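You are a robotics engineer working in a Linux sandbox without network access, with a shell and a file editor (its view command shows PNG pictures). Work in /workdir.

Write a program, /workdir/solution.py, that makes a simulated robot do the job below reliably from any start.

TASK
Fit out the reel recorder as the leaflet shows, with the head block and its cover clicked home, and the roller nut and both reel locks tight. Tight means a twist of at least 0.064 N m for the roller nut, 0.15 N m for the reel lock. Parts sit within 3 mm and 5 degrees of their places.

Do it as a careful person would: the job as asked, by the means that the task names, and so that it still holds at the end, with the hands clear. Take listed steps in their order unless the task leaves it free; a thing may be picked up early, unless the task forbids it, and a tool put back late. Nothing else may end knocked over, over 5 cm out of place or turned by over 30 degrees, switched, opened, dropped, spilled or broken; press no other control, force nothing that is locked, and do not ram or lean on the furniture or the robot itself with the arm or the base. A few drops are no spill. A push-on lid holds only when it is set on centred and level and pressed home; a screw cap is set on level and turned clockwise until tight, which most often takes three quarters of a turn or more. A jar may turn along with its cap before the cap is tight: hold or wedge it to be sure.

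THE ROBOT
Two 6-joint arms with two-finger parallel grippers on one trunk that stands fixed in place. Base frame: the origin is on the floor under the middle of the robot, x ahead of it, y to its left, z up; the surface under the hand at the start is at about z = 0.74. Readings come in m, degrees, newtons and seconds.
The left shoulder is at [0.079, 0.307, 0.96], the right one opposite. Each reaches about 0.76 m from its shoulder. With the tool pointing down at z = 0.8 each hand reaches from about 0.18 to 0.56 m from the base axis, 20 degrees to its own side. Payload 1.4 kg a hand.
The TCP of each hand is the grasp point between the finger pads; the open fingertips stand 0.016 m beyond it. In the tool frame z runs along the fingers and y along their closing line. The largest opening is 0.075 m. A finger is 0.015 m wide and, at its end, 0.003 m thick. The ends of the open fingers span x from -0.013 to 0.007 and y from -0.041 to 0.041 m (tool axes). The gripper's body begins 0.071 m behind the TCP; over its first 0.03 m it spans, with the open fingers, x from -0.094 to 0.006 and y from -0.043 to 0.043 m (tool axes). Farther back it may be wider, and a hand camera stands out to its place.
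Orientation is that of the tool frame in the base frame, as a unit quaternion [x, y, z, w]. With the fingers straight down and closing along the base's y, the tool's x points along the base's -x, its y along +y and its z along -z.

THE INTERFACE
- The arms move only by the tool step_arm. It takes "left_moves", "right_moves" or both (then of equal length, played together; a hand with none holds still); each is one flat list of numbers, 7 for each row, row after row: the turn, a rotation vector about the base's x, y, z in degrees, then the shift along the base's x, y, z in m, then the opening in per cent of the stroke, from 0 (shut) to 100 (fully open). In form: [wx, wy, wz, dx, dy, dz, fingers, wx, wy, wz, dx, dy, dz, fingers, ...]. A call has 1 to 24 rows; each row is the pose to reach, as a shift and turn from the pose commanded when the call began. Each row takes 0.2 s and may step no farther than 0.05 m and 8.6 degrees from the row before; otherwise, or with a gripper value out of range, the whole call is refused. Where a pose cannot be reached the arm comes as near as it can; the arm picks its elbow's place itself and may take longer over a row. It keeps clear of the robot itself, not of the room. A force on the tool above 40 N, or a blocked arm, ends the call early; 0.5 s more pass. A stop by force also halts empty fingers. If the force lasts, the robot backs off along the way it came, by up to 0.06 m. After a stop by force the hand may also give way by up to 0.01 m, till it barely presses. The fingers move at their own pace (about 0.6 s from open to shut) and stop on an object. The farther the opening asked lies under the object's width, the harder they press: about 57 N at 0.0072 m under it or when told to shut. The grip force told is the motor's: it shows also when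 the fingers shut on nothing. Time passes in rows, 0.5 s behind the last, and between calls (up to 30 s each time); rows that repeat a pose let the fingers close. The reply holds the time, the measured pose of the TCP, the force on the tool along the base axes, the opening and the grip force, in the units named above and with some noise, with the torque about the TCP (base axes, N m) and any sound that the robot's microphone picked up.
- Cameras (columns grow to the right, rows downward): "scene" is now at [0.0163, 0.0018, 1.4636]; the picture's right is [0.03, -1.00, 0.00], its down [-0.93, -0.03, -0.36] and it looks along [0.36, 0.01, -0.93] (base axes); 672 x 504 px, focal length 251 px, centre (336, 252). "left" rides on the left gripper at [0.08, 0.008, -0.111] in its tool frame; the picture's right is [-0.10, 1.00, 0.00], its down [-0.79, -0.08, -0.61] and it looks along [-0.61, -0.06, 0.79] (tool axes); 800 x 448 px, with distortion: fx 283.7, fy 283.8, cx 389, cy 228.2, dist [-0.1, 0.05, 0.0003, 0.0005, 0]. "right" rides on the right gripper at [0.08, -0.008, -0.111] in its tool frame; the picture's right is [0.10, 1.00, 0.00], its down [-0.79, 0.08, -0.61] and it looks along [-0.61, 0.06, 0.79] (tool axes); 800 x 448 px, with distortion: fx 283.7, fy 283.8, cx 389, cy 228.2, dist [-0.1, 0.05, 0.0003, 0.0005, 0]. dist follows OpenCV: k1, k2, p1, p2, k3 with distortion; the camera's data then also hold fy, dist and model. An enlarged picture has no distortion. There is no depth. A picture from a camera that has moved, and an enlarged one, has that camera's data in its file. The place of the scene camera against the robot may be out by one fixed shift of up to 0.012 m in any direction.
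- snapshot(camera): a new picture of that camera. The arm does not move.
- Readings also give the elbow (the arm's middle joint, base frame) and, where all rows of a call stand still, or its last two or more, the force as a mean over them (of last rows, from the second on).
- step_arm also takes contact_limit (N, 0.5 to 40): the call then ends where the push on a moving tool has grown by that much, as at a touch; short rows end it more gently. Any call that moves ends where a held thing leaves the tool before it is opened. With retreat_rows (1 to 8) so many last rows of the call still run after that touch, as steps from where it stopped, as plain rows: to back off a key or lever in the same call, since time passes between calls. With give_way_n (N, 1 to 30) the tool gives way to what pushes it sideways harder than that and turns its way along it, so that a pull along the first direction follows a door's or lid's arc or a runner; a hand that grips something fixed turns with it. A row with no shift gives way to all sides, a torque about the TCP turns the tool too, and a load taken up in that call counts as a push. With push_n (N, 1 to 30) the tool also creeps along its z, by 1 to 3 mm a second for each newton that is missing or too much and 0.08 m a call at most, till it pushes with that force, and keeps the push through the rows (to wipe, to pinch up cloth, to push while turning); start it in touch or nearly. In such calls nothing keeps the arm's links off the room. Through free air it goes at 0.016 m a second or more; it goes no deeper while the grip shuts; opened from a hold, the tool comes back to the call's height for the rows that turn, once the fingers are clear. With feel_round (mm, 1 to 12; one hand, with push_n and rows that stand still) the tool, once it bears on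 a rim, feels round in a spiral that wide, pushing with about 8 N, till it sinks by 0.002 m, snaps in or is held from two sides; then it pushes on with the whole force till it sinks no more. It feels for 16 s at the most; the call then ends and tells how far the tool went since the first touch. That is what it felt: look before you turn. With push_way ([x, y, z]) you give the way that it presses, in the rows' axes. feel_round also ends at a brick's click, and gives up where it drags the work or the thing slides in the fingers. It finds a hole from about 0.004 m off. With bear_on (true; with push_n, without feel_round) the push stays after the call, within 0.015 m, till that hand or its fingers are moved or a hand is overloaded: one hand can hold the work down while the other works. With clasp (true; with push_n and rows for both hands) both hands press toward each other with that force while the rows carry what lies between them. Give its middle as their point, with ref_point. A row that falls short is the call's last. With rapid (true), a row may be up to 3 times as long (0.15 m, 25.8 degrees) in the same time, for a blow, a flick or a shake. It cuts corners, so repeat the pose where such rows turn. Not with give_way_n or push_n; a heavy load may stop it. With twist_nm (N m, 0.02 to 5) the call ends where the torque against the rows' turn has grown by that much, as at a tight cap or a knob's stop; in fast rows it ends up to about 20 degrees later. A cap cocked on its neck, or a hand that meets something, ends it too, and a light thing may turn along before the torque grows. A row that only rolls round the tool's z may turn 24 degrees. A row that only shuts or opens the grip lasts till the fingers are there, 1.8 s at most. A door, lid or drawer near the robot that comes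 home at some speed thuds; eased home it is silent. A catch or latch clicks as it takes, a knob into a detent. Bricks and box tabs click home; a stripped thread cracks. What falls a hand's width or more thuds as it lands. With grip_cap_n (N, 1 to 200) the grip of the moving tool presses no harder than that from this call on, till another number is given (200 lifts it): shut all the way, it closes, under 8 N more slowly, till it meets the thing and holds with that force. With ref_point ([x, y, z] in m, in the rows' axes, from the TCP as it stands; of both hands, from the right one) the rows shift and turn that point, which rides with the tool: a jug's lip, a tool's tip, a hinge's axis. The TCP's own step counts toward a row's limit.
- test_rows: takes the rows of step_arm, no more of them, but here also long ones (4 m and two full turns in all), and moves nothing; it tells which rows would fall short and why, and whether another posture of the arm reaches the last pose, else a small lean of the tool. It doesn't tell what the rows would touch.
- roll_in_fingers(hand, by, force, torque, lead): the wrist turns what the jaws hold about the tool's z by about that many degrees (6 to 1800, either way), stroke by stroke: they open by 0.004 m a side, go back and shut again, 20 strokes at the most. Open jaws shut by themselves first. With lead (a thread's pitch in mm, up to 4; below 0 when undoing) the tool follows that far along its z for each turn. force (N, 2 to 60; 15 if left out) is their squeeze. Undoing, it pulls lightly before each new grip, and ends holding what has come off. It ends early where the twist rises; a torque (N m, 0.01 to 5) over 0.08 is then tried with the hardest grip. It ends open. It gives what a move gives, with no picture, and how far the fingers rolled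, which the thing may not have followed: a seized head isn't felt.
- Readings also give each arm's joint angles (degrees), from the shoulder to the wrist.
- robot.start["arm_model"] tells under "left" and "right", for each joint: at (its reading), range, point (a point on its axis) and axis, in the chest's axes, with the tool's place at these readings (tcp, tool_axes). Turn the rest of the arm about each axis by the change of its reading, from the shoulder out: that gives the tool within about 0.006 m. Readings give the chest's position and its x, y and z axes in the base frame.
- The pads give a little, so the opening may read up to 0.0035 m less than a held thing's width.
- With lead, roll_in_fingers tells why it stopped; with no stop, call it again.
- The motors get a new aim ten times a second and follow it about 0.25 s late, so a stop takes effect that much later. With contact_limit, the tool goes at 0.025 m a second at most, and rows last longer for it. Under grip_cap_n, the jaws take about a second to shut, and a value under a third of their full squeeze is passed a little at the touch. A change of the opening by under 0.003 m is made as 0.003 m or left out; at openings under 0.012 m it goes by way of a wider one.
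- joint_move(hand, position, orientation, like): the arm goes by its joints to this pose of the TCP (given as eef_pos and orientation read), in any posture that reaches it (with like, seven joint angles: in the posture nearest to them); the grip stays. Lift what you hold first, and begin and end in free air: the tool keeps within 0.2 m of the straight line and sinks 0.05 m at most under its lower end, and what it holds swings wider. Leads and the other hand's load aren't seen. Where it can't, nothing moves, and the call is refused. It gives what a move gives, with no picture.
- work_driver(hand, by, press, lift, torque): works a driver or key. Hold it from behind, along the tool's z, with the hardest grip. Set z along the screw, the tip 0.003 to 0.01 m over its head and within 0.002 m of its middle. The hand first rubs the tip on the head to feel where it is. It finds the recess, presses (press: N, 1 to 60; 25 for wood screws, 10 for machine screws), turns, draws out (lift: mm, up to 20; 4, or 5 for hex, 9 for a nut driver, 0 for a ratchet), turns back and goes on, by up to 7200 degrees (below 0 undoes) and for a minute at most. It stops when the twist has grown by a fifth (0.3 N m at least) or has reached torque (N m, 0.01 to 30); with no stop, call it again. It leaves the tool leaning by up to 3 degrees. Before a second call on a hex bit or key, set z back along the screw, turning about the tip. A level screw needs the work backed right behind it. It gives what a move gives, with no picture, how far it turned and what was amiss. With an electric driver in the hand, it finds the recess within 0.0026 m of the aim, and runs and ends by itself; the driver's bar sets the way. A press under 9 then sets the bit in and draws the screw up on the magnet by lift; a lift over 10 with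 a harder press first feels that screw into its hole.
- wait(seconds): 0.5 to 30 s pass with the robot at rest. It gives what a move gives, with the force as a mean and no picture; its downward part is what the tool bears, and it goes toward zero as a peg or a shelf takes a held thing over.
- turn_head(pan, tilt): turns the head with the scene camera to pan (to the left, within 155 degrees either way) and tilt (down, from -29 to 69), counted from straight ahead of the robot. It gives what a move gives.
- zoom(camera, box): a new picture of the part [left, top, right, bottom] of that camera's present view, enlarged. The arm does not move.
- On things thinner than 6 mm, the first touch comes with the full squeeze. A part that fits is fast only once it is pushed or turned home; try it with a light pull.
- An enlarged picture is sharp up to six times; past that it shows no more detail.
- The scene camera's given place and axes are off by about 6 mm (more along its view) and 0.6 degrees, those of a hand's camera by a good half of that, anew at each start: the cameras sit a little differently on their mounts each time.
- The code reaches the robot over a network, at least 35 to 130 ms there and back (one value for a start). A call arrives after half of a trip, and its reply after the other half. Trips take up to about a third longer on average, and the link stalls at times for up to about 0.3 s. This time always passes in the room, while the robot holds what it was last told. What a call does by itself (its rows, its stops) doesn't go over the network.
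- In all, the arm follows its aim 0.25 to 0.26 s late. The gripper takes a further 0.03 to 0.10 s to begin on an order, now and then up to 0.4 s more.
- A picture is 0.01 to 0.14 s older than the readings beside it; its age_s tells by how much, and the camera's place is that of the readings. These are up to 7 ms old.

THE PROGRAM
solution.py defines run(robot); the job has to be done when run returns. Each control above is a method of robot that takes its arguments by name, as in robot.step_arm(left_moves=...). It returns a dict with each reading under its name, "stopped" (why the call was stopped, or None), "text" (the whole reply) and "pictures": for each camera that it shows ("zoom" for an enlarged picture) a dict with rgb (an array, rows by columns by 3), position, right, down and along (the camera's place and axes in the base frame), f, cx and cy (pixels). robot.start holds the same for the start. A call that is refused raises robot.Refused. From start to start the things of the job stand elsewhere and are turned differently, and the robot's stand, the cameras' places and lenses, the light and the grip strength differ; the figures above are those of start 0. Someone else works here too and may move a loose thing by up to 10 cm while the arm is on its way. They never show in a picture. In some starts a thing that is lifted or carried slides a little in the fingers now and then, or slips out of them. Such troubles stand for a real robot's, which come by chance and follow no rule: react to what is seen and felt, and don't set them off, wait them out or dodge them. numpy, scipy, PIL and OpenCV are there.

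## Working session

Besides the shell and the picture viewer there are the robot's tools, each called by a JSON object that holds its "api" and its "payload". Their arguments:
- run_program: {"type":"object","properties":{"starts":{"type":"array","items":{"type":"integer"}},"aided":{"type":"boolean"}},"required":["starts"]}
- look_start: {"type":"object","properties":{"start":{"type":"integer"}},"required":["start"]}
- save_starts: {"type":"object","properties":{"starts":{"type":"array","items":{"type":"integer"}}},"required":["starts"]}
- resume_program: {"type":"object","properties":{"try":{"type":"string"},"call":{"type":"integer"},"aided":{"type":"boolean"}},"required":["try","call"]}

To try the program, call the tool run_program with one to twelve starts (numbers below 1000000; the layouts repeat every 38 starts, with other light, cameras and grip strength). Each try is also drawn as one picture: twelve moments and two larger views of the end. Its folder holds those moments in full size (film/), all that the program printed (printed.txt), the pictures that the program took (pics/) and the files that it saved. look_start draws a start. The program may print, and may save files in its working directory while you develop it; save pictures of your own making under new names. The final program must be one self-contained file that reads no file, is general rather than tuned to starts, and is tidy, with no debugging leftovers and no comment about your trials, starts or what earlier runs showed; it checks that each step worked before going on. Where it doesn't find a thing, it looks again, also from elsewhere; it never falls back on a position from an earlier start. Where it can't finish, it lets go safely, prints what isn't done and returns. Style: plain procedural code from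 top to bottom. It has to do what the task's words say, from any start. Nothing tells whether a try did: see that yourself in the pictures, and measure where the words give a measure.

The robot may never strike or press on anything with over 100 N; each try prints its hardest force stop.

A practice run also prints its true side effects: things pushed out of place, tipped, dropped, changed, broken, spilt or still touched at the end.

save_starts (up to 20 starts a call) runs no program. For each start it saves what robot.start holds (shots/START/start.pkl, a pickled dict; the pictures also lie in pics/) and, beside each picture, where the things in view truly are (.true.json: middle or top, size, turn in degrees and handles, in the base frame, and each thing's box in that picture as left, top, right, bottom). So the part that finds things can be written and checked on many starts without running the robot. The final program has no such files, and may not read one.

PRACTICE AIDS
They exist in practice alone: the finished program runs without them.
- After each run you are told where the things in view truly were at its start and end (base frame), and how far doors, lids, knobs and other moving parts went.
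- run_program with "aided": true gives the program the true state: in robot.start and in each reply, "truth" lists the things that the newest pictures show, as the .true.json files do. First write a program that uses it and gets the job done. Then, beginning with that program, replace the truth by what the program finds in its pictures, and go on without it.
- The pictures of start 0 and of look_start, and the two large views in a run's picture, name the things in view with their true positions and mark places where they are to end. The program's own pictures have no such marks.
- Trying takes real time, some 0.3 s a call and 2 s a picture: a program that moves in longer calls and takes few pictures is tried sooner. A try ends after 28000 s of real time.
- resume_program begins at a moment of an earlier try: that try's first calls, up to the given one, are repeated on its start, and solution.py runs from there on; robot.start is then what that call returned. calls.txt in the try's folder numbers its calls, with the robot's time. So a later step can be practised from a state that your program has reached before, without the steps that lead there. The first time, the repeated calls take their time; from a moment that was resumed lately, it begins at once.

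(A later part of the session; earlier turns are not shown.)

```bash
cd /workdir && cat src/g_planning.py
```

```text
# ---------------------------------------------------------------- keeping clear of things

def box_points(low, high, spacing):
    """Points on the faces of a box (mm)."""
    ticks = [np.linspace(a, b, max(2, math.ceil((b - a) / spacing) + 1)) for a, b in zip(low, high)]
    points = np.stack(np.meshgrid(*ticks), -1).reshape(-1, 3)
    return points[((points == low) | (points == high)).any(1)] * MM


CAMERA_POINTS = apply(shift(0.087, 0, -0.12) @ turn("y", -37.6 * DEG), box_points((-23, -29, -13), (23, 29, 13), 30))
BODY_POINTS = np.vstack([box_points((-96, -46, -120), (8, 46, -69), 35), box_points((-84, -40, -280), (-4, 40, -160), 80), CAMERA_POINTS])
SIGHT_POINTS = np.array([(28, 0, -39), (44, 0, -61), (60, 0, -83)]) * MM


def finger_points(opening):
    levels = np.array(FINGER[::-1], float)
    points = []
    for z in (15, 7, -1, -10, -20, -32, -50, -68):
        front, back, thick = (np.interp(z, levels[:, 0], levels[:, column]) for column in (1, 2, 3))
        for x, out in ((front, 0), (back, 0), ((front + back) / 2, 0), (front, thick), (back, thick)):
            points += [(x, side * (opening / MM / 2 + out), z) for side in (-1, 1)]
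    return np.array(points) * MM


def obstacle(pose, half_x, half_y, height, rounded=False):
    return inv(pose @ shift(0, 0, height / 2)), np.array([half_x, half_y, height / 2]), rounded


def obstacles(job, but=None):
    if job.recorder is None or job.leaflet is None:
        return []
    found = [obstacle(shift(0.04, 0, job.table), 0.12, 0.44, 0.139),  # the plate that the arms stand on
             obstacle(job.recorder @ shift(0, -0.002, -DECK_HEIGHT), 0.153, 0.115, DECK_HEIGHT),
             obstacle(job.leaflet @ turn("x", -LEAFLET_LEAN) @ shift(0, 0.014, -0.01), 0.216, 0.02, 0.325),
             obstacle(job.leaflet @ shift(0, 0.1, 0), 0.214, 0.1, 0.01)]
    found += [obstacle(job.recorder @ shift(x * MM, y * MM, 0), radius * MM, radius * MM, top * MM, True) for x, y, radius, top in POSTS]
    for part in job.parts:
        pose, spare = (job.recorder @ part.seat, 0.0) if part.seated else (part.pose, 0.004)
        if part is not but and pose is not None:
            found.append(obstacle(pose, *part.kind.half + spare, part.kind.height, part.kind.round))
    return found


def clearance(points, things):
    """The least distance from each set of points to any obstacle, up to 0.03 m."""
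    least = np.full(points.shape[:-2], 0.03)
    low, high = points.min(-2), points.max(-2)
    for into, half, rounded in things:
        middle = -into[:3, 3] @ into[:3, :3]
        near = norm(np.clip(middle, low, high) - middle, axis=-1) < norm(half) + 0.03
        local = np.abs(apply(into, points[near]))
        if rounded:
            local[..., 0], local[..., 1] = np.hypot(local[..., 0], local[..., 1]), 0
        over = local - half
        distance = norm(np.maximum(over, 0), axis=-1) + np.minimum(over.max(-1), 0)
        least[near] = np.minimum(least[near], distance.min(-1, initial=0.03))
    return least


def carried(poses, points):
    return points @ np.swapaxes(poses[..., :3, :3], -1, -2) + poses[..., None, :3, 3]


def joint_room(arm, angles):
    """How far each set of angles is from the nearest limit or from a straight elbow."""
    room = np.minimum(angles - arm.limits[0], arm.limits[1] - angles).min(-1)
    return np.minimum(room, np.minimum(angles[..., 2], (angles + arm.offsets)[..., 2]) - LEAST_BEND)


def own_room(arm, angles, opening):
    """How far the hand is from where the robot would stop it: at the plate, or at its own upper arm."""
    frames, tips, body = joint_frames(arm, angles), opening / MM / 2 + 14.5, max(46, opening / MM / 2 + 23.5)
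    points = carried(frames[-1], np.vstack([box_points((-94, -body, -120), (1, body, -60), 45), box_points((60, -14, -131), (92, 14, -125), 40),
                                            box_points((-20, -tips, -30), (7, tips, 16), 60)]))
    over = np.abs(points - [0, 0, 0.7]) - [0.163, 0.437, 0.178]
    local = carried(inv(frames[1]), points)
    local[..., 2] -= np.clip(local[..., 2], 0, arm.lengths[1])
    return np.minimum(norm(np.maximum(over, 0), axis=-1) + np.minimum(over.max(-1), 0), norm(local, axis=-1) - 0.049).min(-1)


def avoid(job, arm, tool):
    """Makes later plans shy away from a tool pose that did not work."""
    job.poor_views.append((tool @ arm.mount)[:3, 3])


def pose_costs(job, arm, poses, opening, things, rise):
    """How awkward it is to bring the tool down to each of these poses from so much higher."""
    angles, raised = angles_for(arm, poses), angles_for(arm, shift(0, 0, rise) @ poses)
    room = np.minimum(joint_room(arm, angles), joint_room(arm, raised))
    costs = np.where(room > 3 * DEG, 3 * np.exp(-room / (10 * DEG)) + 0.3 * angles[..., 5] ** 2 + 2 * angles[..., 4] ** 2, np.inf)
    costs += 8 * np.exp(-(angles[..., 2] - 13 * DEG) / (10 * DEG))
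    fine = np.isfinite(costs)
    room = np.minimum(own_room(arm, angles[fine], opening), own_room(arm, raised[fine] * 1.5 - angles[fine] * 0.5, opening))
    costs[fine] += np.where(room > 0.004, 8 * np.exp(-(room - 0.008) / 0.008), np.inf)
    fine = np.isfinite(costs)
    body = np.concatenate([carried(poses[fine], BODY_POINTS), carried(poses[fine], SIGHT_POINTS) + [0, 0, 0.025]], 1)
    body_room = np.minimum(clearance(body, things), body[..., 2].min(-1, initial=9) - job.table) - 0.002
    room = np.minimum(clearance(carried(poses[fine], finger_points(opening)), things) + 0.004, body_room / 2 + 0.002)
    costs[fine] += np.where(room > 0.004, 8 * np.exp(-(room - 0.004) / 0.003), 30 + (0.004 - room) * 3000)
    for eye in job.poor_views:
        costs += 5 * np.exp(-(norm((poses @ arm.mount)[..., :3, 3] - eye, axis=-1) / 0.05) ** 2)
    return costs


# ---------------------------------------------------------------- choosing how to hold a part

def hold_pose(kind, heading_angle, pitch, skew, opening):
    """The tool in a part's frame: the closing line level but for a skew, the finger tips just above the part's foot."""
    tool = turn("z", heading_angle - math.pi / 2) @ turn("x", skew) @ turn("y", math.pi - pitch)
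    tips = apply(tool, [(x * MM, y, z * MM) for z, front, back, _ in FINGER[:2] for x in (front, back) for y in (-opening / 2, opening / 2)])
    pinch = apply(tool, [-1.5 * MM, 0, 9 * MM])
    return shift(-pinch[0], -pinch[1], kind.low - tips[:, 2].min()) @ tool


def holds_of(kind, skews=(0,)):
    holds = []
    turns = (0, math.pi) if kind.period > math.pi else (0,)
    sways = (0, -15 * DEG, 15 * DEG) if kind.half[0] > 0.05 else (0,)
    for (angle, width), extra, sway, pitch, skew in itertools.product(kind.grips, turns, sways, np.arange(-24, 49, 6) * DEG, skews):
        opening = min(STROKE, width + (0.013 if skew else 0.018))
        holds.append(SimpleNamespace(tool=hold_pose(kind, angle + extra + sway, pitch, skew, opening), width=width, opening=opening,
                                     pitch=pitch, slack=(1.5 if kind.period else 8) * DEG,
                                     skew=skew,  # DEV
                                     cost=5 * abs(pitch) + 4 * pitch ** 2 + abs(sway) + 10 * width + 35 * abs(skew)))
    return holds


def look_alikes(pose, period):
    return pose @ axis_turns(2, np.arange(0, 2 * math.pi - 0.01, period or 15 * DEG))


def hold_costs(job, part, holds, poses, rise):
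    """Costs by arm, hold and part pose."""
    things = obstacles(job, part)
    return np.array([[pose_costs(job, arm, poses @ hold.tool, hold.opening, things, rise) for hold in holds] for arm in job.arms])


def seat_options(job, part):
    """The poses in which a part may go onto its seat, and a cost for those that differ from the leaflet's."""
    poses = look_alikes(job.recorder @ part.seat, 0 if part.kind.round else part.kind.period)
    period = part.kind.period or 1e-9
    return poses, np.array([4.0 * (abs(wrap(heading(inv(poses[0]) @ pose), period)) > 0.01) for pose in poses])


def part_room(job, part, places, turned=False):
    """How far the part, as it lies or else turned any way, would be from other things at each of these places on the table."""
    half = part.kind.half / MM
    points = np.vstack([circle(0, 0, share * (half[0] if part.kind.round else norm(half)), 8, 16) for share in (0.1, 0.55, 1)]) * MM
    if not turned and not part.kind.round:
        points = box_points((*-half, 8), (*half, 9), 15) @ part.pose[:3, :3].T
    return clearance(places[..., None, :] + points, obstacles(job, part))


def free_spots(job, part, spacing, turned):
    """Clear places on the table, amid the things that stood on it at the start."""
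    ticks = np.arange(-0.6, 0.61, spacing)
    spots = np.stack(np.meshgrid(ticks, ticks, [0.0]), -1).reshape(-1, 3) + [*job.recorder[:2, 3], job.table]
    spots = spots[(spots[:, :2] @ job.ground[:, :2].T + job.ground[:, 2]).max(1) < 0.02]
    return spots[part_room(job, part, spots, turned) > 0.014]


def drag_tools(arm, part, stop, styles):
    """The tool's poses, by step and style, for drawing a part to a stop with the shut fingers hooked behind it.

    The fingers turn a flat side to the part and lean outward as far as the reach demands.  A style is
    a further lean outward, a lean to the side, a further roll, and how far behind the part the tips go.
    """
    run = np.r_[stop[:2, 3] - part.pose[:2, 3], 0]
    way, kind = run / norm(run), part.kind
    rear = kind.half[0] if kind.round else 0.002 + (kind.half / (np.abs(way @ part.pose[:3, :2]) + 1e-9)).min()
    shares = np.linspace(0, 1, int(norm(run) / 0.02) + 2)[:, None, None]
    places = part.pose[:3, 3] + shares * (run + 0.012 * way) - (rear + styles[:, 3:]) * way
    out = (places - arm.base)[..., :2]
    leans = np.arcsin(np.clip((norm(out, axis=-1) - 0.52) / 0.26, 0, 0.88)) + styles[:, 0]
    poses = axis_turns(2, np.arctan2(out[..., 1], out[..., 0])) @ axis_turns(1, math.pi - leans) @ axis_turns(0, styles[:, 1])
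    local = way @ poses[0, :, :3, :3]
    poses = poses @ axis_turns(2, np.arctan2(-local[:, 0], local[:, 1]) + styles[:, 2]) @ shift(0.002, 0, -0.016)
    slopes = np.tan(np.clip(np.arcsin(-poses[..., :3, 2] @ way) + 10 * DEG, 0.01, 1.4))
    places[..., 2] += np.maximum(0.003, kind.height - (styles[:, 3] - 0.002) / slopes)
    poses[..., :3, 3] += places
    return poses


def plan_drag(job, part, holds, seating, best):
    """The best way to drag a part to where it can be taken, if there is one that beats the best plan so far."""
    things, start = obstacles(job, part), part.pose[:3, 3]
    spots = free_spots(job, part, 0.025, False)
    spots = spots[np.abs(norm(spots - start, axis=1) - 0.16) < 0.12]
    spots = spots[part_room(job, part, np.linspace(start, spots, 16)[3:]).min(0, initial=1) > 0.008]
    stops = np.array([upright(*spot, heading(part.pose)) for spot in spots]).reshape(-1, 4, 4)
    later = np.array([(hold_costs(job, part, holds, look_alikes(stop, part.kind.period), 0.03).min(2) + seating).min() for stop in stops])
    far = np.min([norm((spots - arm.base)[:, :2], axis=1) for arm in job.arms], 0)
    costs = DRAG_COST + 20 * norm(spots - start, axis=1) + np.minimum(later, 2 * DRAG_COST + 100 * np.abs(far - 0.38))
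    styles = np.array(list(itertools.product((0, 4, 8, 14), (-14, -7, 0, 7, 14), (-12, 0, 12, 168, 180, 192), (11, 7)))) * [DEG, DEG, DEG, MM]
    own = 2 * norm(styles[:, :2], axis=1) + 6 * np.abs(np.sin(styles[:, 2])) + 2 * (styles[:, 3] < 0.01)
    for arm, index in itertools.product(job.arms, np.argsort(costs)[:25]):
        if costs[index] < best.cost:
            totals = costs[index] + own + pose_costs(job, arm, drag_tools(arm, part, stops[index], styles), 0.0, things, 0.02).max(0) / 2
            if totals.min() < best.cost:
                best = SimpleNamespace(arm=arm, hold=None, style=styles[totals.argmin()], stop=stops[index], cost=totals.min())
    return best


def seat_cost(hold):
    """A steeply pitched hand neither sees nor presses a part well."""
    return hold.cost + 20 * max(0.0, hold.pitch - 24 * DEG)


def plan_relay(job, part, holds, seating, best):
    """The best way to stand a part elsewhere on the table, to take it anew there, if that beats the best plan so far."""
    firsts = holds if part.kind.period else holds_of(part.kind, np.arange(-20, 21, 5) * DEG)
    lying = look_alikes(part.pose, part.kind.period)
    taking = hold_costs(job, part, firsts, lying, 0.03)
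    costs = taking.min(2) + np.array([hold.cost for hold in firsts]) / 2 + RELAY_COST
    choices = [np.unravel_index(index, costs.shape) for index in np.argsort(costs, None)[:12]]
    choices = [choice for choice in choices if costs[choice] + seating.min() < best.cost]
    things, alike = obstacles(job, part), round(part.kind.period / (30 * DEG)) or 1
    for spot in sorted(free_spots(job, part, 0.04, True), key=lambda spot: norm(spot[:2] - [0.33, 0]))[:50 * bool(choices)]:
        turned = look_alikes(shift(*spot), 30 * DEG)
        there = hold_costs(job, part, holds, turned, 0.03)
        onward = (there.reshape(*there.shape[:2], -1, alike).min(2) + seating[..., None]).min((0, 1))
        for side, number in choices:
            arm, hold = job.arms[side], firsts[number]
            totals = pose_costs(job, arm, turned @ hold.tool, hold.opening, things, 0.03) + np.resize(onward, len(turned))
            totals += costs[side, number] + norm(spot[:2] - part.pose[:2, 3])
            if totals.min() < best.cost:
                best = SimpleNamespace(arm=arm, hold=hold, pose=lying[taking[side, number].argmin()], stop=turned[totals.argmin()], cost=totals.min())
    return best


def plan_move(job, part):
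    """Chooses arm and hold; and a stop on the table where no hold reaches both part and seat well."""
    holds, lying = holds_of(part.kind), look_alikes(part.pose, part.kind.period)
    seats, unlike = seat_options(job, part)
    taking = hold_costs(job, part, holds, lying, 0.03)
    seating = (hold_costs(job, part, holds, seats, 0.035) + unlike).min(2) + [seat_cost(hold) for hold in holds]
    total = taking.min(2) + seating
    side, number = np.unravel_index(total.argmin(), total.shape)
    plan = SimpleNamespace(arm=job.arms[side], hold=holds[number], pose=lying[taking[side, number].argmin()], stop=None, cost=total.min())
    if plan.cost > RELAY_COST + seating.min():
        plan = plan_relay(job, part, holds, seating, plan)
    if plan.cost > DRAG_COST + seating.min():
        plan = plan_drag(job, part, holds, seating, plan)
    return plan


def plan_press(job, part):
    """Chooses the arm and hold whose joints give way least when they press on a part at its seat."""
    holds, poses = holds_of(part.kind), look_alikes(job.recorder @ part.seat, part.kind.period)
    costs = hold_costs(job, part, holds, poses, 0.035)
    for side, number, index in np.argwhere(np.isfinite(costs)):
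        arm, hold = job.arms[side], holds[number]
        wound = bearing(arm, angles_for(arm, poses[index] @ hold.tool), [0, 0, -30])
        costs[side, number, index] += hold.cost + np.abs(wound) @ [0, 80, 20, 20, 20, 0]
    side, number, index = np.unravel_index(costs.argmin(), costs.shape)
    return SimpleNamespace(arm=job.arms[side], hold=holds[number], turned=inv(poses[0]) @ poses[index], cost=costs.min())


def plan_strokes(job, part):
    """Chooses arm, hold and the first and last heading for the longest strokes round a threaded post."""
    holds, headings = holds_of(part.kind), np.arange(0, 360, 5) * DEG
    poses = job.recorder @ part.seat @ axis_turns(2, headings)
    best = None
    for arm, by_hold in zip(job.arms, hold_costs(job, part, holds, poses, 0.015)):
        for hold, costs in zip(holds, by_hold):
            rolls = angles_for(arm, poses @ hold.tool)[:, 5]
            for first in np.flatnonzero(np.isfinite(costs)):
                run = (first - np.arange(41)) % len(poses)
                smooth = np.r_[True, np.abs(np.diff(rolls[run])) < 20 * DEG].cumprod()
                spans = np.arange(41) * 5 * DEG
                total = np.maximum.accumulate(costs[run]) + hold.cost + 25 / (spans + 0.01) + 1e3 * (1 - smooth)
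                if best is None or total.min() < best.cost:
                    best = SimpleNamespace(arm=arm, hold=hold, first=headings[first], span=spans[total.argmin()], cost=total.min())
    return best


# ---------------------------------------------------------------- travelling

def way_up(arm, pose, height, inward):
    """Angles that lead from a pose up to a height, and then toward the arm's own foot, but not too near it."""
    out = np.r_[pose[:2, 3] - arm.base[:2], 0]
    across = out * (max(norm(out) - inward, 0.26) / norm(out) - 1)
    top = np.array([0, 0, max(0.0, height - pose[2, 3])])
    shares = ((0.25, 0), (0.5, 0.3), (0.75, 0.7), (1, 1), (1, 1)) if across @ out > 0 else ((0.25, 0), (0.5, 0), (0.75, 0), (1, 0), (1, 1))
    return within_reach(arm, np.array([shift(*top * up + across * on * (height > 0)) @ pose for up, on in shares]), 2 * LEAST_BEND)


def find_way(job, arm, goal):
    """Angles that lead up, across and down to a pose: the first way that is clear, or else the clearest."""
    things, here, end = obstacles(job, arm.held), tool_pose(arm), within_reach(arm, goal, LEAST_BEND)
    opening = arm.opening if arm.held else arm.fingers / 100 * STROKE
    points = np.vstack([BODY_POINTS, finger_points(opening)])
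    if arm.held:
        points = np.vstack([points, apply(arm.holding, box_points((*-arm.held.kind.half / MM, 0), (*arm.held.kind.half / MM, 5), 25))])
    best = None
    for height, inward in ((0, 0), (0.17, 0), (0.2, 0), (0.19, 0.06), (0.23, 0.12), (0.28, 0.18)):
        up, down = (way_up(arm, pose, height and job.table + height, inward) for pose in (here, goal))
        path = np.vstack([up, np.linspace(up[-1], down[-1], 24), down[::-1], end])
        cloud = carried(tool_pose(arm, path), points)
        room = np.minimum(clearance(cloud, things), cloud[..., 2].min(1) - job.table)
        margin = room[5:-5].min() - min(0.025, room[0], room[-1]) if height == 0 else room[3:-4].min() - 0.02
        margin = min(margin, own_room(arm, path[5:-5], opening).min() - 0.012)
        if best is None or margin > best[0]:
            best = margin, path
        if margin > -0.002:
            break
    note("travel", arm.hand, height, inward, round(best[0], 3), end / DEG)  # DEV
    return best[1]


def travel(job, arm, goal):
    """Takes the hand to a pose; where it is stopped, it draws off and tries once more, unless it has lost its part."""
    for attempt in range(2):
        take_bearings(job, arm)
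        if attempt:
            rest(job)
            if arm.held and not has_part(arm):
                break
            follow(job, arm, way_up(arm, tool_pose(arm), tool_pose(arm)[2, 3] + 0.04, 0.0))
            take_bearings(job, arm)
        if follow(job, arm, find_way(job, arm, goal), hold=2):
            return True
    return False


def park(job, arm):
    side = 1 if arm.hand == "left" else -1
    goal = shift(*arm.base[:2], job.table + 0.25) @ turn("z", side * 75 * DEG) @ shift(0.22, 0, 0) @ turn("y", math.pi)
    if norm(gap(tool_pose(arm), goal)[:3]) > 0.04:
        travel(job, arm, goal)


def make_room(job, arm):
    for other in job.arms:
        if other is not arm:
            park(job, other)
```

```bash
cd /workdir && cat src/h_survey.py src/b_shapes.py
```

```text
# ---------------------------------------------------------------- finding things on the table

def recorder_body(job):
    return placed([slab(0, 0, 153, 111, -70, 1)], job.recorder, True)


def furniture(job):
    """What hides parts of the table."""
    card = LEAFLET[0].points / MM
    return (recorder_body(job) + placed(deck_shape(job), job.recorder, True)
            + placed([solid([card - [0, 3, 0], card + [0, 8, 0]])], job.leaflet, True))


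def top_view(job, views, cell=0.002):
    """The table from straight above, pieced together from views taken at one place."""
    ticks = np.meshgrid(np.arange(0.12, 0.9, cell), np.arange(-0.7, 0.84, cell), indexing="ij")
    points = np.stack([*ticks, np.full(ticks[0].shape, job.table + 0.016)], -1)
    seen = apply(inv(views[0].pose), points).astype(np.float32)
    rgb, shown = np.zeros(points.shape, np.float32), np.zeros(ticks[0].shape, bool)
    for view in views:
        spots = pixels(view, seen)
        inside = (spots > 1).all(-1) & (spots < view.size - 2).all(-1) & (norm(seen[..., :2], axis=-1) < 2 * seen[..., 2])
        rgb[inside], shown = colours_at(view.rgb, spots)[inside], shown | inside
    wood = rgb[shown & (rgb[..., 0] > 1.4 * rgb[..., 2]) & (rgb[..., 1] > 1.15 * rgb[..., 2]) & (rgb[..., 0] > 90)]
    table = np.median(wood if len(wood) else rgb.reshape(-1, 3), 0)
    return SimpleNamespace(views=views, eye=views[0].pose[:3, 3], points=points, rgb=rgb, shown=shown, cell=cell, table=table)


def patches(top, colour, radius, height, count, weight=1.0):
    """The places at this height where patches of this colour and size show best."""
    match = (likeness(top.rgb, top.table, colour) * top.shown).astype(np.float32)
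    sigma = radius / top.cell
    score = (cv2.GaussianBlur(match, (0, 0), 0.6 * sigma) - cv2.GaussianBlur(match, (0, 0), 1.2 * sigma)) * weight
    peaks = np.flatnonzero((score >= cv2.dilate(score, np.ones((2 * int(sigma) + 1,) * 2, np.uint8))) & (score > 0.02))
    rays = top.points.reshape(-1, 3)[peaks[np.argsort(-score.ravel()[peaks])[:count]]] - top.eye
    return top.eye + rays * ((height - top.eye[2]) / rays[:, 2:])


def sharpest(views, place):
    """Of the enlarged views, the one that has a place nearest to its middle; else the plain one."""
    off_middle = [np.abs(pixels(view, apply(inv(view.pose), place)) / view.size - 0.5).max() for view in views[1:]]
    return views[np.argmin([0.47] + off_middle)]


def find_recorder(job, view):
    """Fits the deck where it last stood, or else to each pair of dark discs that could be its turntables."""
    shape, into = deck_shape(job), inv(view.pose)

    def best_of(seeds):
        fits = [refine([view], shape, seed, [0.01, 0.01, 0.008, 0.01, 0.01, 0.05], (), (6, 4, 3, 2.5, 2, 1.5, 1)) for seed in seeds]
        note("recorder", [round(fit.share, 2) for fit in fits])  # DEV
        return max((fit for fit in fits if fit.share > 0.6), key=lambda fit: fit.share, default=None)

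    if job.recorder is not None:
        guess = into @ job.recorder
        best = best_of([guess]) or best_of(scan(view, shape, guess, 0.12, 0.004, np.arange(-30, 31, 3) * DEG, keep=6))
    else:
        discs = patches(top_view(job, [view]), BLACK, 0.028, job.table + DECK_HEIGHT + 0.006, 14)[:, :2]
        best = best_of(into @ upright(*(one + two) / 2, job.table + DECK_HEIGHT, math.atan2(*(two - one)[::-1])) @ shift(0, -0.043, 0)
                       for one, two in itertools.permutations(discs, 2) if abs(norm(two - one) - 0.154) < 0.012)
    return best and view.pose @ best.pose


def find_leaflet(job, view):
    """The card that leans behind the recorder: the middle of its lower edge."""
    into = inv(view.pose)
    guess = into @ upright(job.recorder[0, 3] + 0.24, job.recorder[1, 3], job.table, -90 * DEG)
    fits = [refine([view], LEAFLET, seed, [0.02, 0.02, 0.003, 0.01, 0.005, 0.06], placed(recorder_body(job), into), (6, 4, 3, 2, 1.5))
            for seed in scan(view, LEAFLET, guess, 0.24, 0.008, np.arange(-12, 13, 3) * DEG, keep=6)]
    best = max(fits, key=lambda fit: fit.share)
    note("leaflet", [round(fit.share, 2) for fit in fits])  # DEV
    pose = view.pose @ best.pose
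    return upright(*pose[:2, 3], job.table, heading(pose)) if best.share > 0.45 else None


def find_parts(job, top, kind, blockers=()):
    """What may be parts of one kind on the table, as (sureness, kind, pose)."""
    radius, into = math.sqrt(kind.half.prod()), inv(top.views[0].pose)
    blockers = placed(furniture(job), into) + list(blockers)
    bare = cv2.GaussianBlur((likeness(top.rgb, top.table, WOOD) > 0.2).astype(np.float32), (0, 0), (radius + 0.01) / top.cell)
    places = patches(top, kind.colour, radius, job.table + kind.height, 14, bare)
    found = []
    for place in places[~covered(apply(into, places), np.zeros(3), blockers)][:5]:
        view, yaws = sharpest(top.views, place), np.arange(0, kind.period or 1e-9, 6 * DEG)
        fit = fit_part(view, kind, into @ upright(*place[:2], job.table), [0.01, 0.01, 0.004, 0.01, 0.01, 0.06], blockers, 0.004 + radius / 2, yaws)
        match = likeness(top_colour(view, kind, fit.pose), top.table, kind.colour)
        pose = view.pose @ fit.pose
        ray = pose[:3, 3] - top.eye
        foot = top.eye + ray * (job.table - top.eye[2]) / ray[2]
        found.append((fit.share * match ** 0.25 * min(1, fit.count / 25), kind, upright(*foot, heading(pose))))
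    return found


def assign(job, top, parts, blockers=()):
    """Gives each of these parts the surest find of its kind that lies on no other part."""
    finds = [find for name in {part.name for part in parts} for find in find_parts(job, top, KINDS[name], blockers)]
    for part in parts:
        part.pose = None
    for sureness, kind, pose in sorted(finds, key=lambda find: -find[0]):
        taken = any(norm((other.pose - pose)[:2, 3]) < 0.8 * (other.kind.half.min() + kind.half.min())
                    for other in job.parts if other.pose is not None and not other.seated)
        part = next((part for part in parts if part.kind is kind and part.pose is None), None)
        if part and sureness > 0.5 and not taken:
            part.pose = pose
            note("found", part.name, round(sureness, 2), tw(pose)[[0, 1, 5]])  # DEV


def scene_view(job):
    """A picture from the head, with both arms out of the way."""
    for arm in job.arms:
        park(job, arm)
    view = prepare(job.robot.snapshot(camera="scene")["pictures"]["scene"])
    view.pose = job.scene_fix @ view.pose
    return view


def aim_head(job, pan, tilt):
    take_readings(job, job.robot.turn_head(pan=pan, tilt=tilt))


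def survey_furniture(job):
    """Finds the recorder and the leaflet."""
    for pose in HEAD_POSES:
        aim_head(job, *pose)
        view = scene_view(job)
        seen = find_recorder(job, view)
        if seen is not None:
            job.recorder = upright(*seen[:2, 3], job.table + DECK_HEIGHT, heading(seen))
            level = shift(0, 0, job.recorder[2, 3] - seen[2, 3])
            job.scene_fix, view.pose = level @ job.scene_fix, level @ view.pose
            job.leaflet = find_leaflet(job, view)
            if job.leaflet is not None:
                return True
    return False


def survey_parts(job, parts):
    view = scene_view(job)
    tiles = [enlarge(job, "scene", view, rectangle(x, y, 0.125, 0.19, job.table)) for x in (0.26, 0.48, 0.7) for y in (-0.44, -0.1, 0.24, 0.58)]
    assign(job, top_view(job, [view] + tiles), parts)


def loose_parts(job):
    return [part for part in job.parts if not part.seated and all(arm.held is not part for arm in job.arms)]


def lookout(job, arm, bearing_angle, distance, height, roll=0.0, pitch=0.0):
    """A picture from a hand that is held this far out from its arm's foot."""
    make_room(job, arm)
    travel(job, arm, upright(*arm.base[:2], job.table + height, bearing_angle) @ shift(distance, 0, 0) @ turn("z", roll) @ turn("y", math.pi - pitch))
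    rest(job)
    return look(job, arm)


def find_again(job, part):
    """Looks over the whole table for all loose parts; then with the hands' cameras, also behind the recorder."""
    survey_parts(job, loose_parts(job))
    for arm, angle in itertools.product(job.arms, (0, 25, 50, -30)):
        if part.pose is None:
            view = lookout(job, arm, angle * DEG * (1 if arm.hand == "right" else -1), 0.43, 0.22, pitch=10 * DEG)
            assign(job, top_view(job, [view]), [other for other in loose_parts(job) if other.pose is None], view.hand)
    return part.pose is not None


def calibrate_arms(job):
    """Shows the deck to each hand from several sides; all that the head has seen then moves with the recorder."""
    before = job.recorder
    job.surveyed, job.sightings, job.calibration[:3] = np.array([*before[:2, 3], heading(before)]), [], 0
    for arm in job.arms:
        toward = job.recorder[:2, 3] - arm.base[:2]
        for nearer, roll, pitch in ((0, 0, 0), (0.06, 60, 0), (0, -50, 10), (0.03, 0, 25), (0.08, 0, 10), (0.03, 30, 10), (0.03, -25, 0)):
            if sum(sighting[0] is arm for sighting in job.sightings) < 4:
                view = lookout(job, arm, math.atan2(toward[1], toward[0]), min(norm(toward) - 0.03, 0.42) - nearer, 0.18, roll * DEG, pitch * DEG)
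                if not arm.held:
                    fit_mount(arm, view)
                    view.pose = tool_pose(arm) @ arm.mount
                fit = sight_deck(job, view, 0.035, held_blockers(arm))
                if fit:
                    calibrate(job, arm, view, fit)
        note("CALIB", arm.hand, arm.offsets / DEG, arm.sag * 1000, round(arm.mount_share, 2), tw(job.recorder))  # DEV
    change = job.recorder @ inv(before)
    job.scene_fix, job.leaflet = change @ job.scene_fix, change @ job.leaflet
    return all(any(sighting[0] is arm for sighting in job.sightings) for arm in job.arms)


def follow_recorder(job):
    """Looks from the head whether the recorder has been moved, and if so measures it anew."""
    seen = find_recorder(job, scene_view(job))
    if seen is not None and (norm((seen - job.recorder)[:2, 3]) > 0.006 or abs(wrap(heading(seen) - heading(job.recorder))) > 2 * DEG):
        job.recorder = upright(*seen[:2, 3], job.table + DECK_HEIGHT, heading(seen))
        calibrate_arms(job)


# ---------------------------------------------------------------- shapes (given in mm)
# A shape is a list of convex solids and flat loops.  "dark" is +1 where an outline is darker
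# inside than outside, -1 where it is lighter, 0 where any change of colour will do, and None
# for a solid that only hides other things.

def circle(x, y, radius, z, count=36, first=0.0, last=360.0):
    angles = np.linspace(first, last, count, endpoint=last - first < 360) * DEG
    return np.c_[x + radius * np.cos(angles), y + radius * np.sin(angles), np.full(count, z)]


def rectangle(x, y, half_x, half_y, z):
    return np.array([[x + a * half_x, y + b * half_y, z] for a, b in ((-1, -1), (1, -1), (1, 1), (-1, 1))], float)


def solid(corners, dark=0):
    points = np.vstack(corners) * MM
    planes = np.unique(ConvexHull(points).equations.round(7), axis=0)
    return SimpleNamespace(points=points, planes=planes, dark=dark, closed=True)


def loop(points, dark=0, closed=True, lip=0.0):
    """An edge on a face that looks up; its inside lies to the left of its run.  From outside, the foot of its lip shows instead."""
    return SimpleNamespace(points=np.array(points, float) * MM, planes=None, dark=dark, closed=closed, lip=lip * MM)


def drum(x, y, profile, dark=0, count=36):
    return solid([circle(x, y, radius, z, count) for radius, z in profile], dark)


def slab(x, y, half_x, half_y, bottom, top, dark=0, bevel=0.0):
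    corners = [rectangle(x, y, half_x, half_y, bottom), rectangle(x, y, half_x, half_y, top - bevel)]
    return solid(corners + [rectangle(x, y, half_x - bevel, half_y - bevel, top)], dark)


def placed(shape, pose, hidden=False):
    """The shape in another frame; if hidden, only what it covers up."""
    result = []
    for piece in shape:
        if piece.planes is None and hidden:
            continue
        planes = None if piece.planes is None else piece.planes @ inv(pose)
        result.append(SimpleNamespace(**dict(vars(piece), points=apply(pose, piece.points), planes=planes, dark=None if hidden else piece.dark)))
    return result


def post(x, y, radius, bottom, top):
    return drum(x, y, [(radius + 0.3, bottom), (radius + 0.3, top)], None, 10)


DECK_HEIGHT = 0.070
POSTS = ((-77, 43, 6, 31), (77, 43, 6, 31), (-77, 43, 26, 6), (77, 43, 26, 6), (-117, -62, 5, 24), (117, -62, 5, 24),
         (61, -74, 5, 27), (61, -54, 4, 17), (-48, -66, 5, 18), (-8, -66, 5, 18))
DECK = [
    loop([(141, -104, 0), (141, 104, 0)], -1, False), loop([(-141, 104, 0), (-141, -104, 0)], -1, False),
    loop([(135, 111.1, 0), (-135, 111.1, 0)], 0, False, 3.5), loop([(-135, -110, 0), (135, -110, 0)], 0, False, 3),
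    slab(-28, -66, 36, 17, 0, 6, 1, 1), post(-48, -66, 3, 6, 18), post(-8, -66, 2, 6, 18),
    post(61, -74, 3, 4, 27), post(61, -54, 3.5, 0, 17),
    *(drum(x, 43, [(25.9, 0), (25.9, 5), (24.9, 6)], 1) for x in (-77, 77)),
    *(post(x, 43, 4, 6, 31) for x in (-77, 77)),
    *(drum(x, y, [(7.9, 0), (7.9, 3), (6.9, 4)], 1, 24) for x, y in ((-117, -62), (117, -62), (61, -74))),
    *(post(x, -62, 3, 4, 24) for x in (-117, 117)),
]


LEAFLET = [loop([(-212, 0, 2), (212, 0, 2), (212, 139, 274), (-212, 139, 274)], -1)]
LEAFLET_LEAN = 27 * DEG


def reel_shape():
    shape = [loop(circle(0, 0, 64.2, 12, 72)), loop(circle(0, 0, 4.25, 12, 20)), drum(0, 0, [(22.7, 0), (22.7, 12)], None, 20)]
    for middle in (0, 180):
        window = np.vstack([circle(0, 0, 58.1, 12, 20, middle - 53, middle + 53), circle(0, 0, 22.7, 12, 12, middle - 48, middle + 48)[::-1]])
        blade = np.vstack([circle(0, 0, 63.7, 12, 6, middle + 53, middle + 127), circle(0, 0, 22, 12, 2, middle + 48, middle + 132)])
        shape += [loop(window), solid([blade, blade - [0, 0, 12]], None)]
    return shape


def kind(shape, size, period, grips, low, colour, ring):
    """Size: half length, half width and height.  Period: the turn after which the part looks the same.
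    Grips: (heading of the closing line, width).  Low: the finger tips' height over the part's foot.
    The colour shows on a ring of this radius on the top.
    """
    return SimpleNamespace(shape=shape, half=np.array(size[:2]) * MM, height=size[2] * MM, round=size[0] == size[1], period=period * DEG,
                           grips=[(angle * DEG, width * MM) for angle, width in grips], low=low * MM, colour=colour, ring=ring)


# Colours are given against the table's, as logarithms: lightness, red over green, blue over green.
WOOD, BLACK = (0, 0, 0), (-1.65, -0.17, 0.3)
KINDS = {
    "guide roller": kind(
        [drum(0, 0, [(11.33, 0.3), (11.33, 3.2)]), drum(0, 0, [(9.2, 2), (9.2, 12)], None, 16), drum(0, 0, [(11.3, 12.5), (11.3, 15.4)]),
         loop(circle(0, 0, 10.75, 16)), loop(circle(0, 0, 10.75, 3.85), 1), loop(circle(0, 0, 3.35, 16, 20))],
        (11, 11, 16), 0, [(0, 22)], 2.5, (-0.6, 0.1, -0.9), 7.5),
    "pinch roller": kind(
        [drum(0, 0, [(14.42, 0.5), (14.42, 11.3), (13.7, 12)], 1), loop(circle(0, 0, 6.6, 12, 24), -1), loop(circle(0, 0, 3.35, 12, 20))],
        (14, 14, 12), 0, [(0, 28)], 2.5, BLACK, 10.5),
    "roller nut": kind(
        [drum(0, 0, [(10.6, 3.8), (10.6, 13)]), loop(circle(0, 0, 9.85, 14)), loop(circle(0, 0, 3.35, 14, 20))],
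        (10, 10, 14), 0, [(0, 20)], 3.5, (0.1, -0.17, 0.29), 7),
    "reel lock": kind(
        [drum(0, 0, [(15.25, 4.1), (15.25, 16.8), (14.3, 18)]), loop(circle(0, 0, 14.85, 17.4), -1), loop(circle(0, 0, 4.35, 18, 20), 1)],
        (15, 15, 18), 0, [(0, 29)], 4.5, (0.36, -0.21, 0.35), 9.5),
    "head block": kind(
        [slab(0, 1.6, 30, 10.4, 0, 19), loop(rectangle(0, 1.6, 30, 10.4, 19)), slab(0, -11, 23, 3, 3, 16, None),
         loop(circle(-20, 0, 3.33, 19, 20), 1), loop(circle(20, 0, 2.35, 19, 16), 1)],
        (30, 14, 19), 360, [(90, 26), (0, 60)], 4.5, (-0.6, -0.77, -0.15), 7.5),
    "head cover": kind(
        [slab(0, 0, 39.4, 20.4, 0.3, 32, 1, 0.6), loop(rectangle(0, 0, 34, 6.25, 32), -1)],
        (39.5, 20.5, 32), 180, [(90, 41)], 12, (-1.3, -0.14, 0.27), 16),
    "red reel": kind(reel_shape(), (64, 64, 12), 180, [(0, 47)], 2.5, (-0.55, 0.87, 0.19), 15),
    "blue reel": kind(reel_shape(), (64, 64, 12), 180, [(0, 45)], 2.5, (-0.5, -0.7, 0.87), 15),
}
PLAIN_REEL = [loop(circle(0, 0, 64.2, 12, 72)), drum(0, 0, [(64.2, 0.2), (64.2, 11.8)], 0, 72)]

# A finger's cross-sections from its tip: z, front x, back x, thickness.
FINGER = ((16, 6, -4.6, 1.9), (14.5, 7, -7.5, 2.4), (-9.8, 7, -25, 6.6), (-30, 7, -38.4, 14.6), (-70, 7, -90, 30))


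def finger_piece(side, opening, levels, spare, dark):
    corners = [(x, side * (opening / MM / 2 + y), z + spare) for z, front, back, thick in levels
               for x in (front + spare, back - spare) for y in (-spare, thick + spare)]
    return solid([corners], dark)


def finger_shape(opening):
    return [finger_piece(side, opening, *piece) for side in (-1, 1) for piece in ((FINGER[:3], 0, 1), (FINGER[2:], 1, None))]


def hand_shape(opening):
    """What fingers and gripper body hide, in the tool frame."""
    fingers = [finger_piece(side, opening, levels, 0.8, None) for side in (-1, 1) for levels in (FINGER[:3], FINGER[2:])]
    return fingers + [slab(-44, 0, 56, 52, -130, -66, None)]


# The leaflet's steps: kind, seat on the deck (mm), top of the pin that it goes over (mm), thread pitch (mm), twist (N m).
STEPS = (("guide roller", (-117, -62, 4), 24, 0, 0), ("guide roller", (117, -62, 4), 24, 0, 0),
         ("head block", (-28, -66, 6), 18, 0, 0), ("head cover", (-28, -66, 0), 6, 0, 0),
         ("pinch roller", (61, -74, 4), 27, 0, 0), ("roller nut", (61, -74, 16), 27, 1.0, 0.064),
         ("red reel", (-77, 43, 6), 31, 0, 0), ("blue reel", (77, 43, 6), 31, 0, 0),
         ("reel lock", (-77, 43, 18), 31, 1.25, 0.15), ("reel lock", (77, 43, 18), 31, 1.25, 0.15))
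THREAD_TURNS = 6
BLOCK_TOP = 0.025
```

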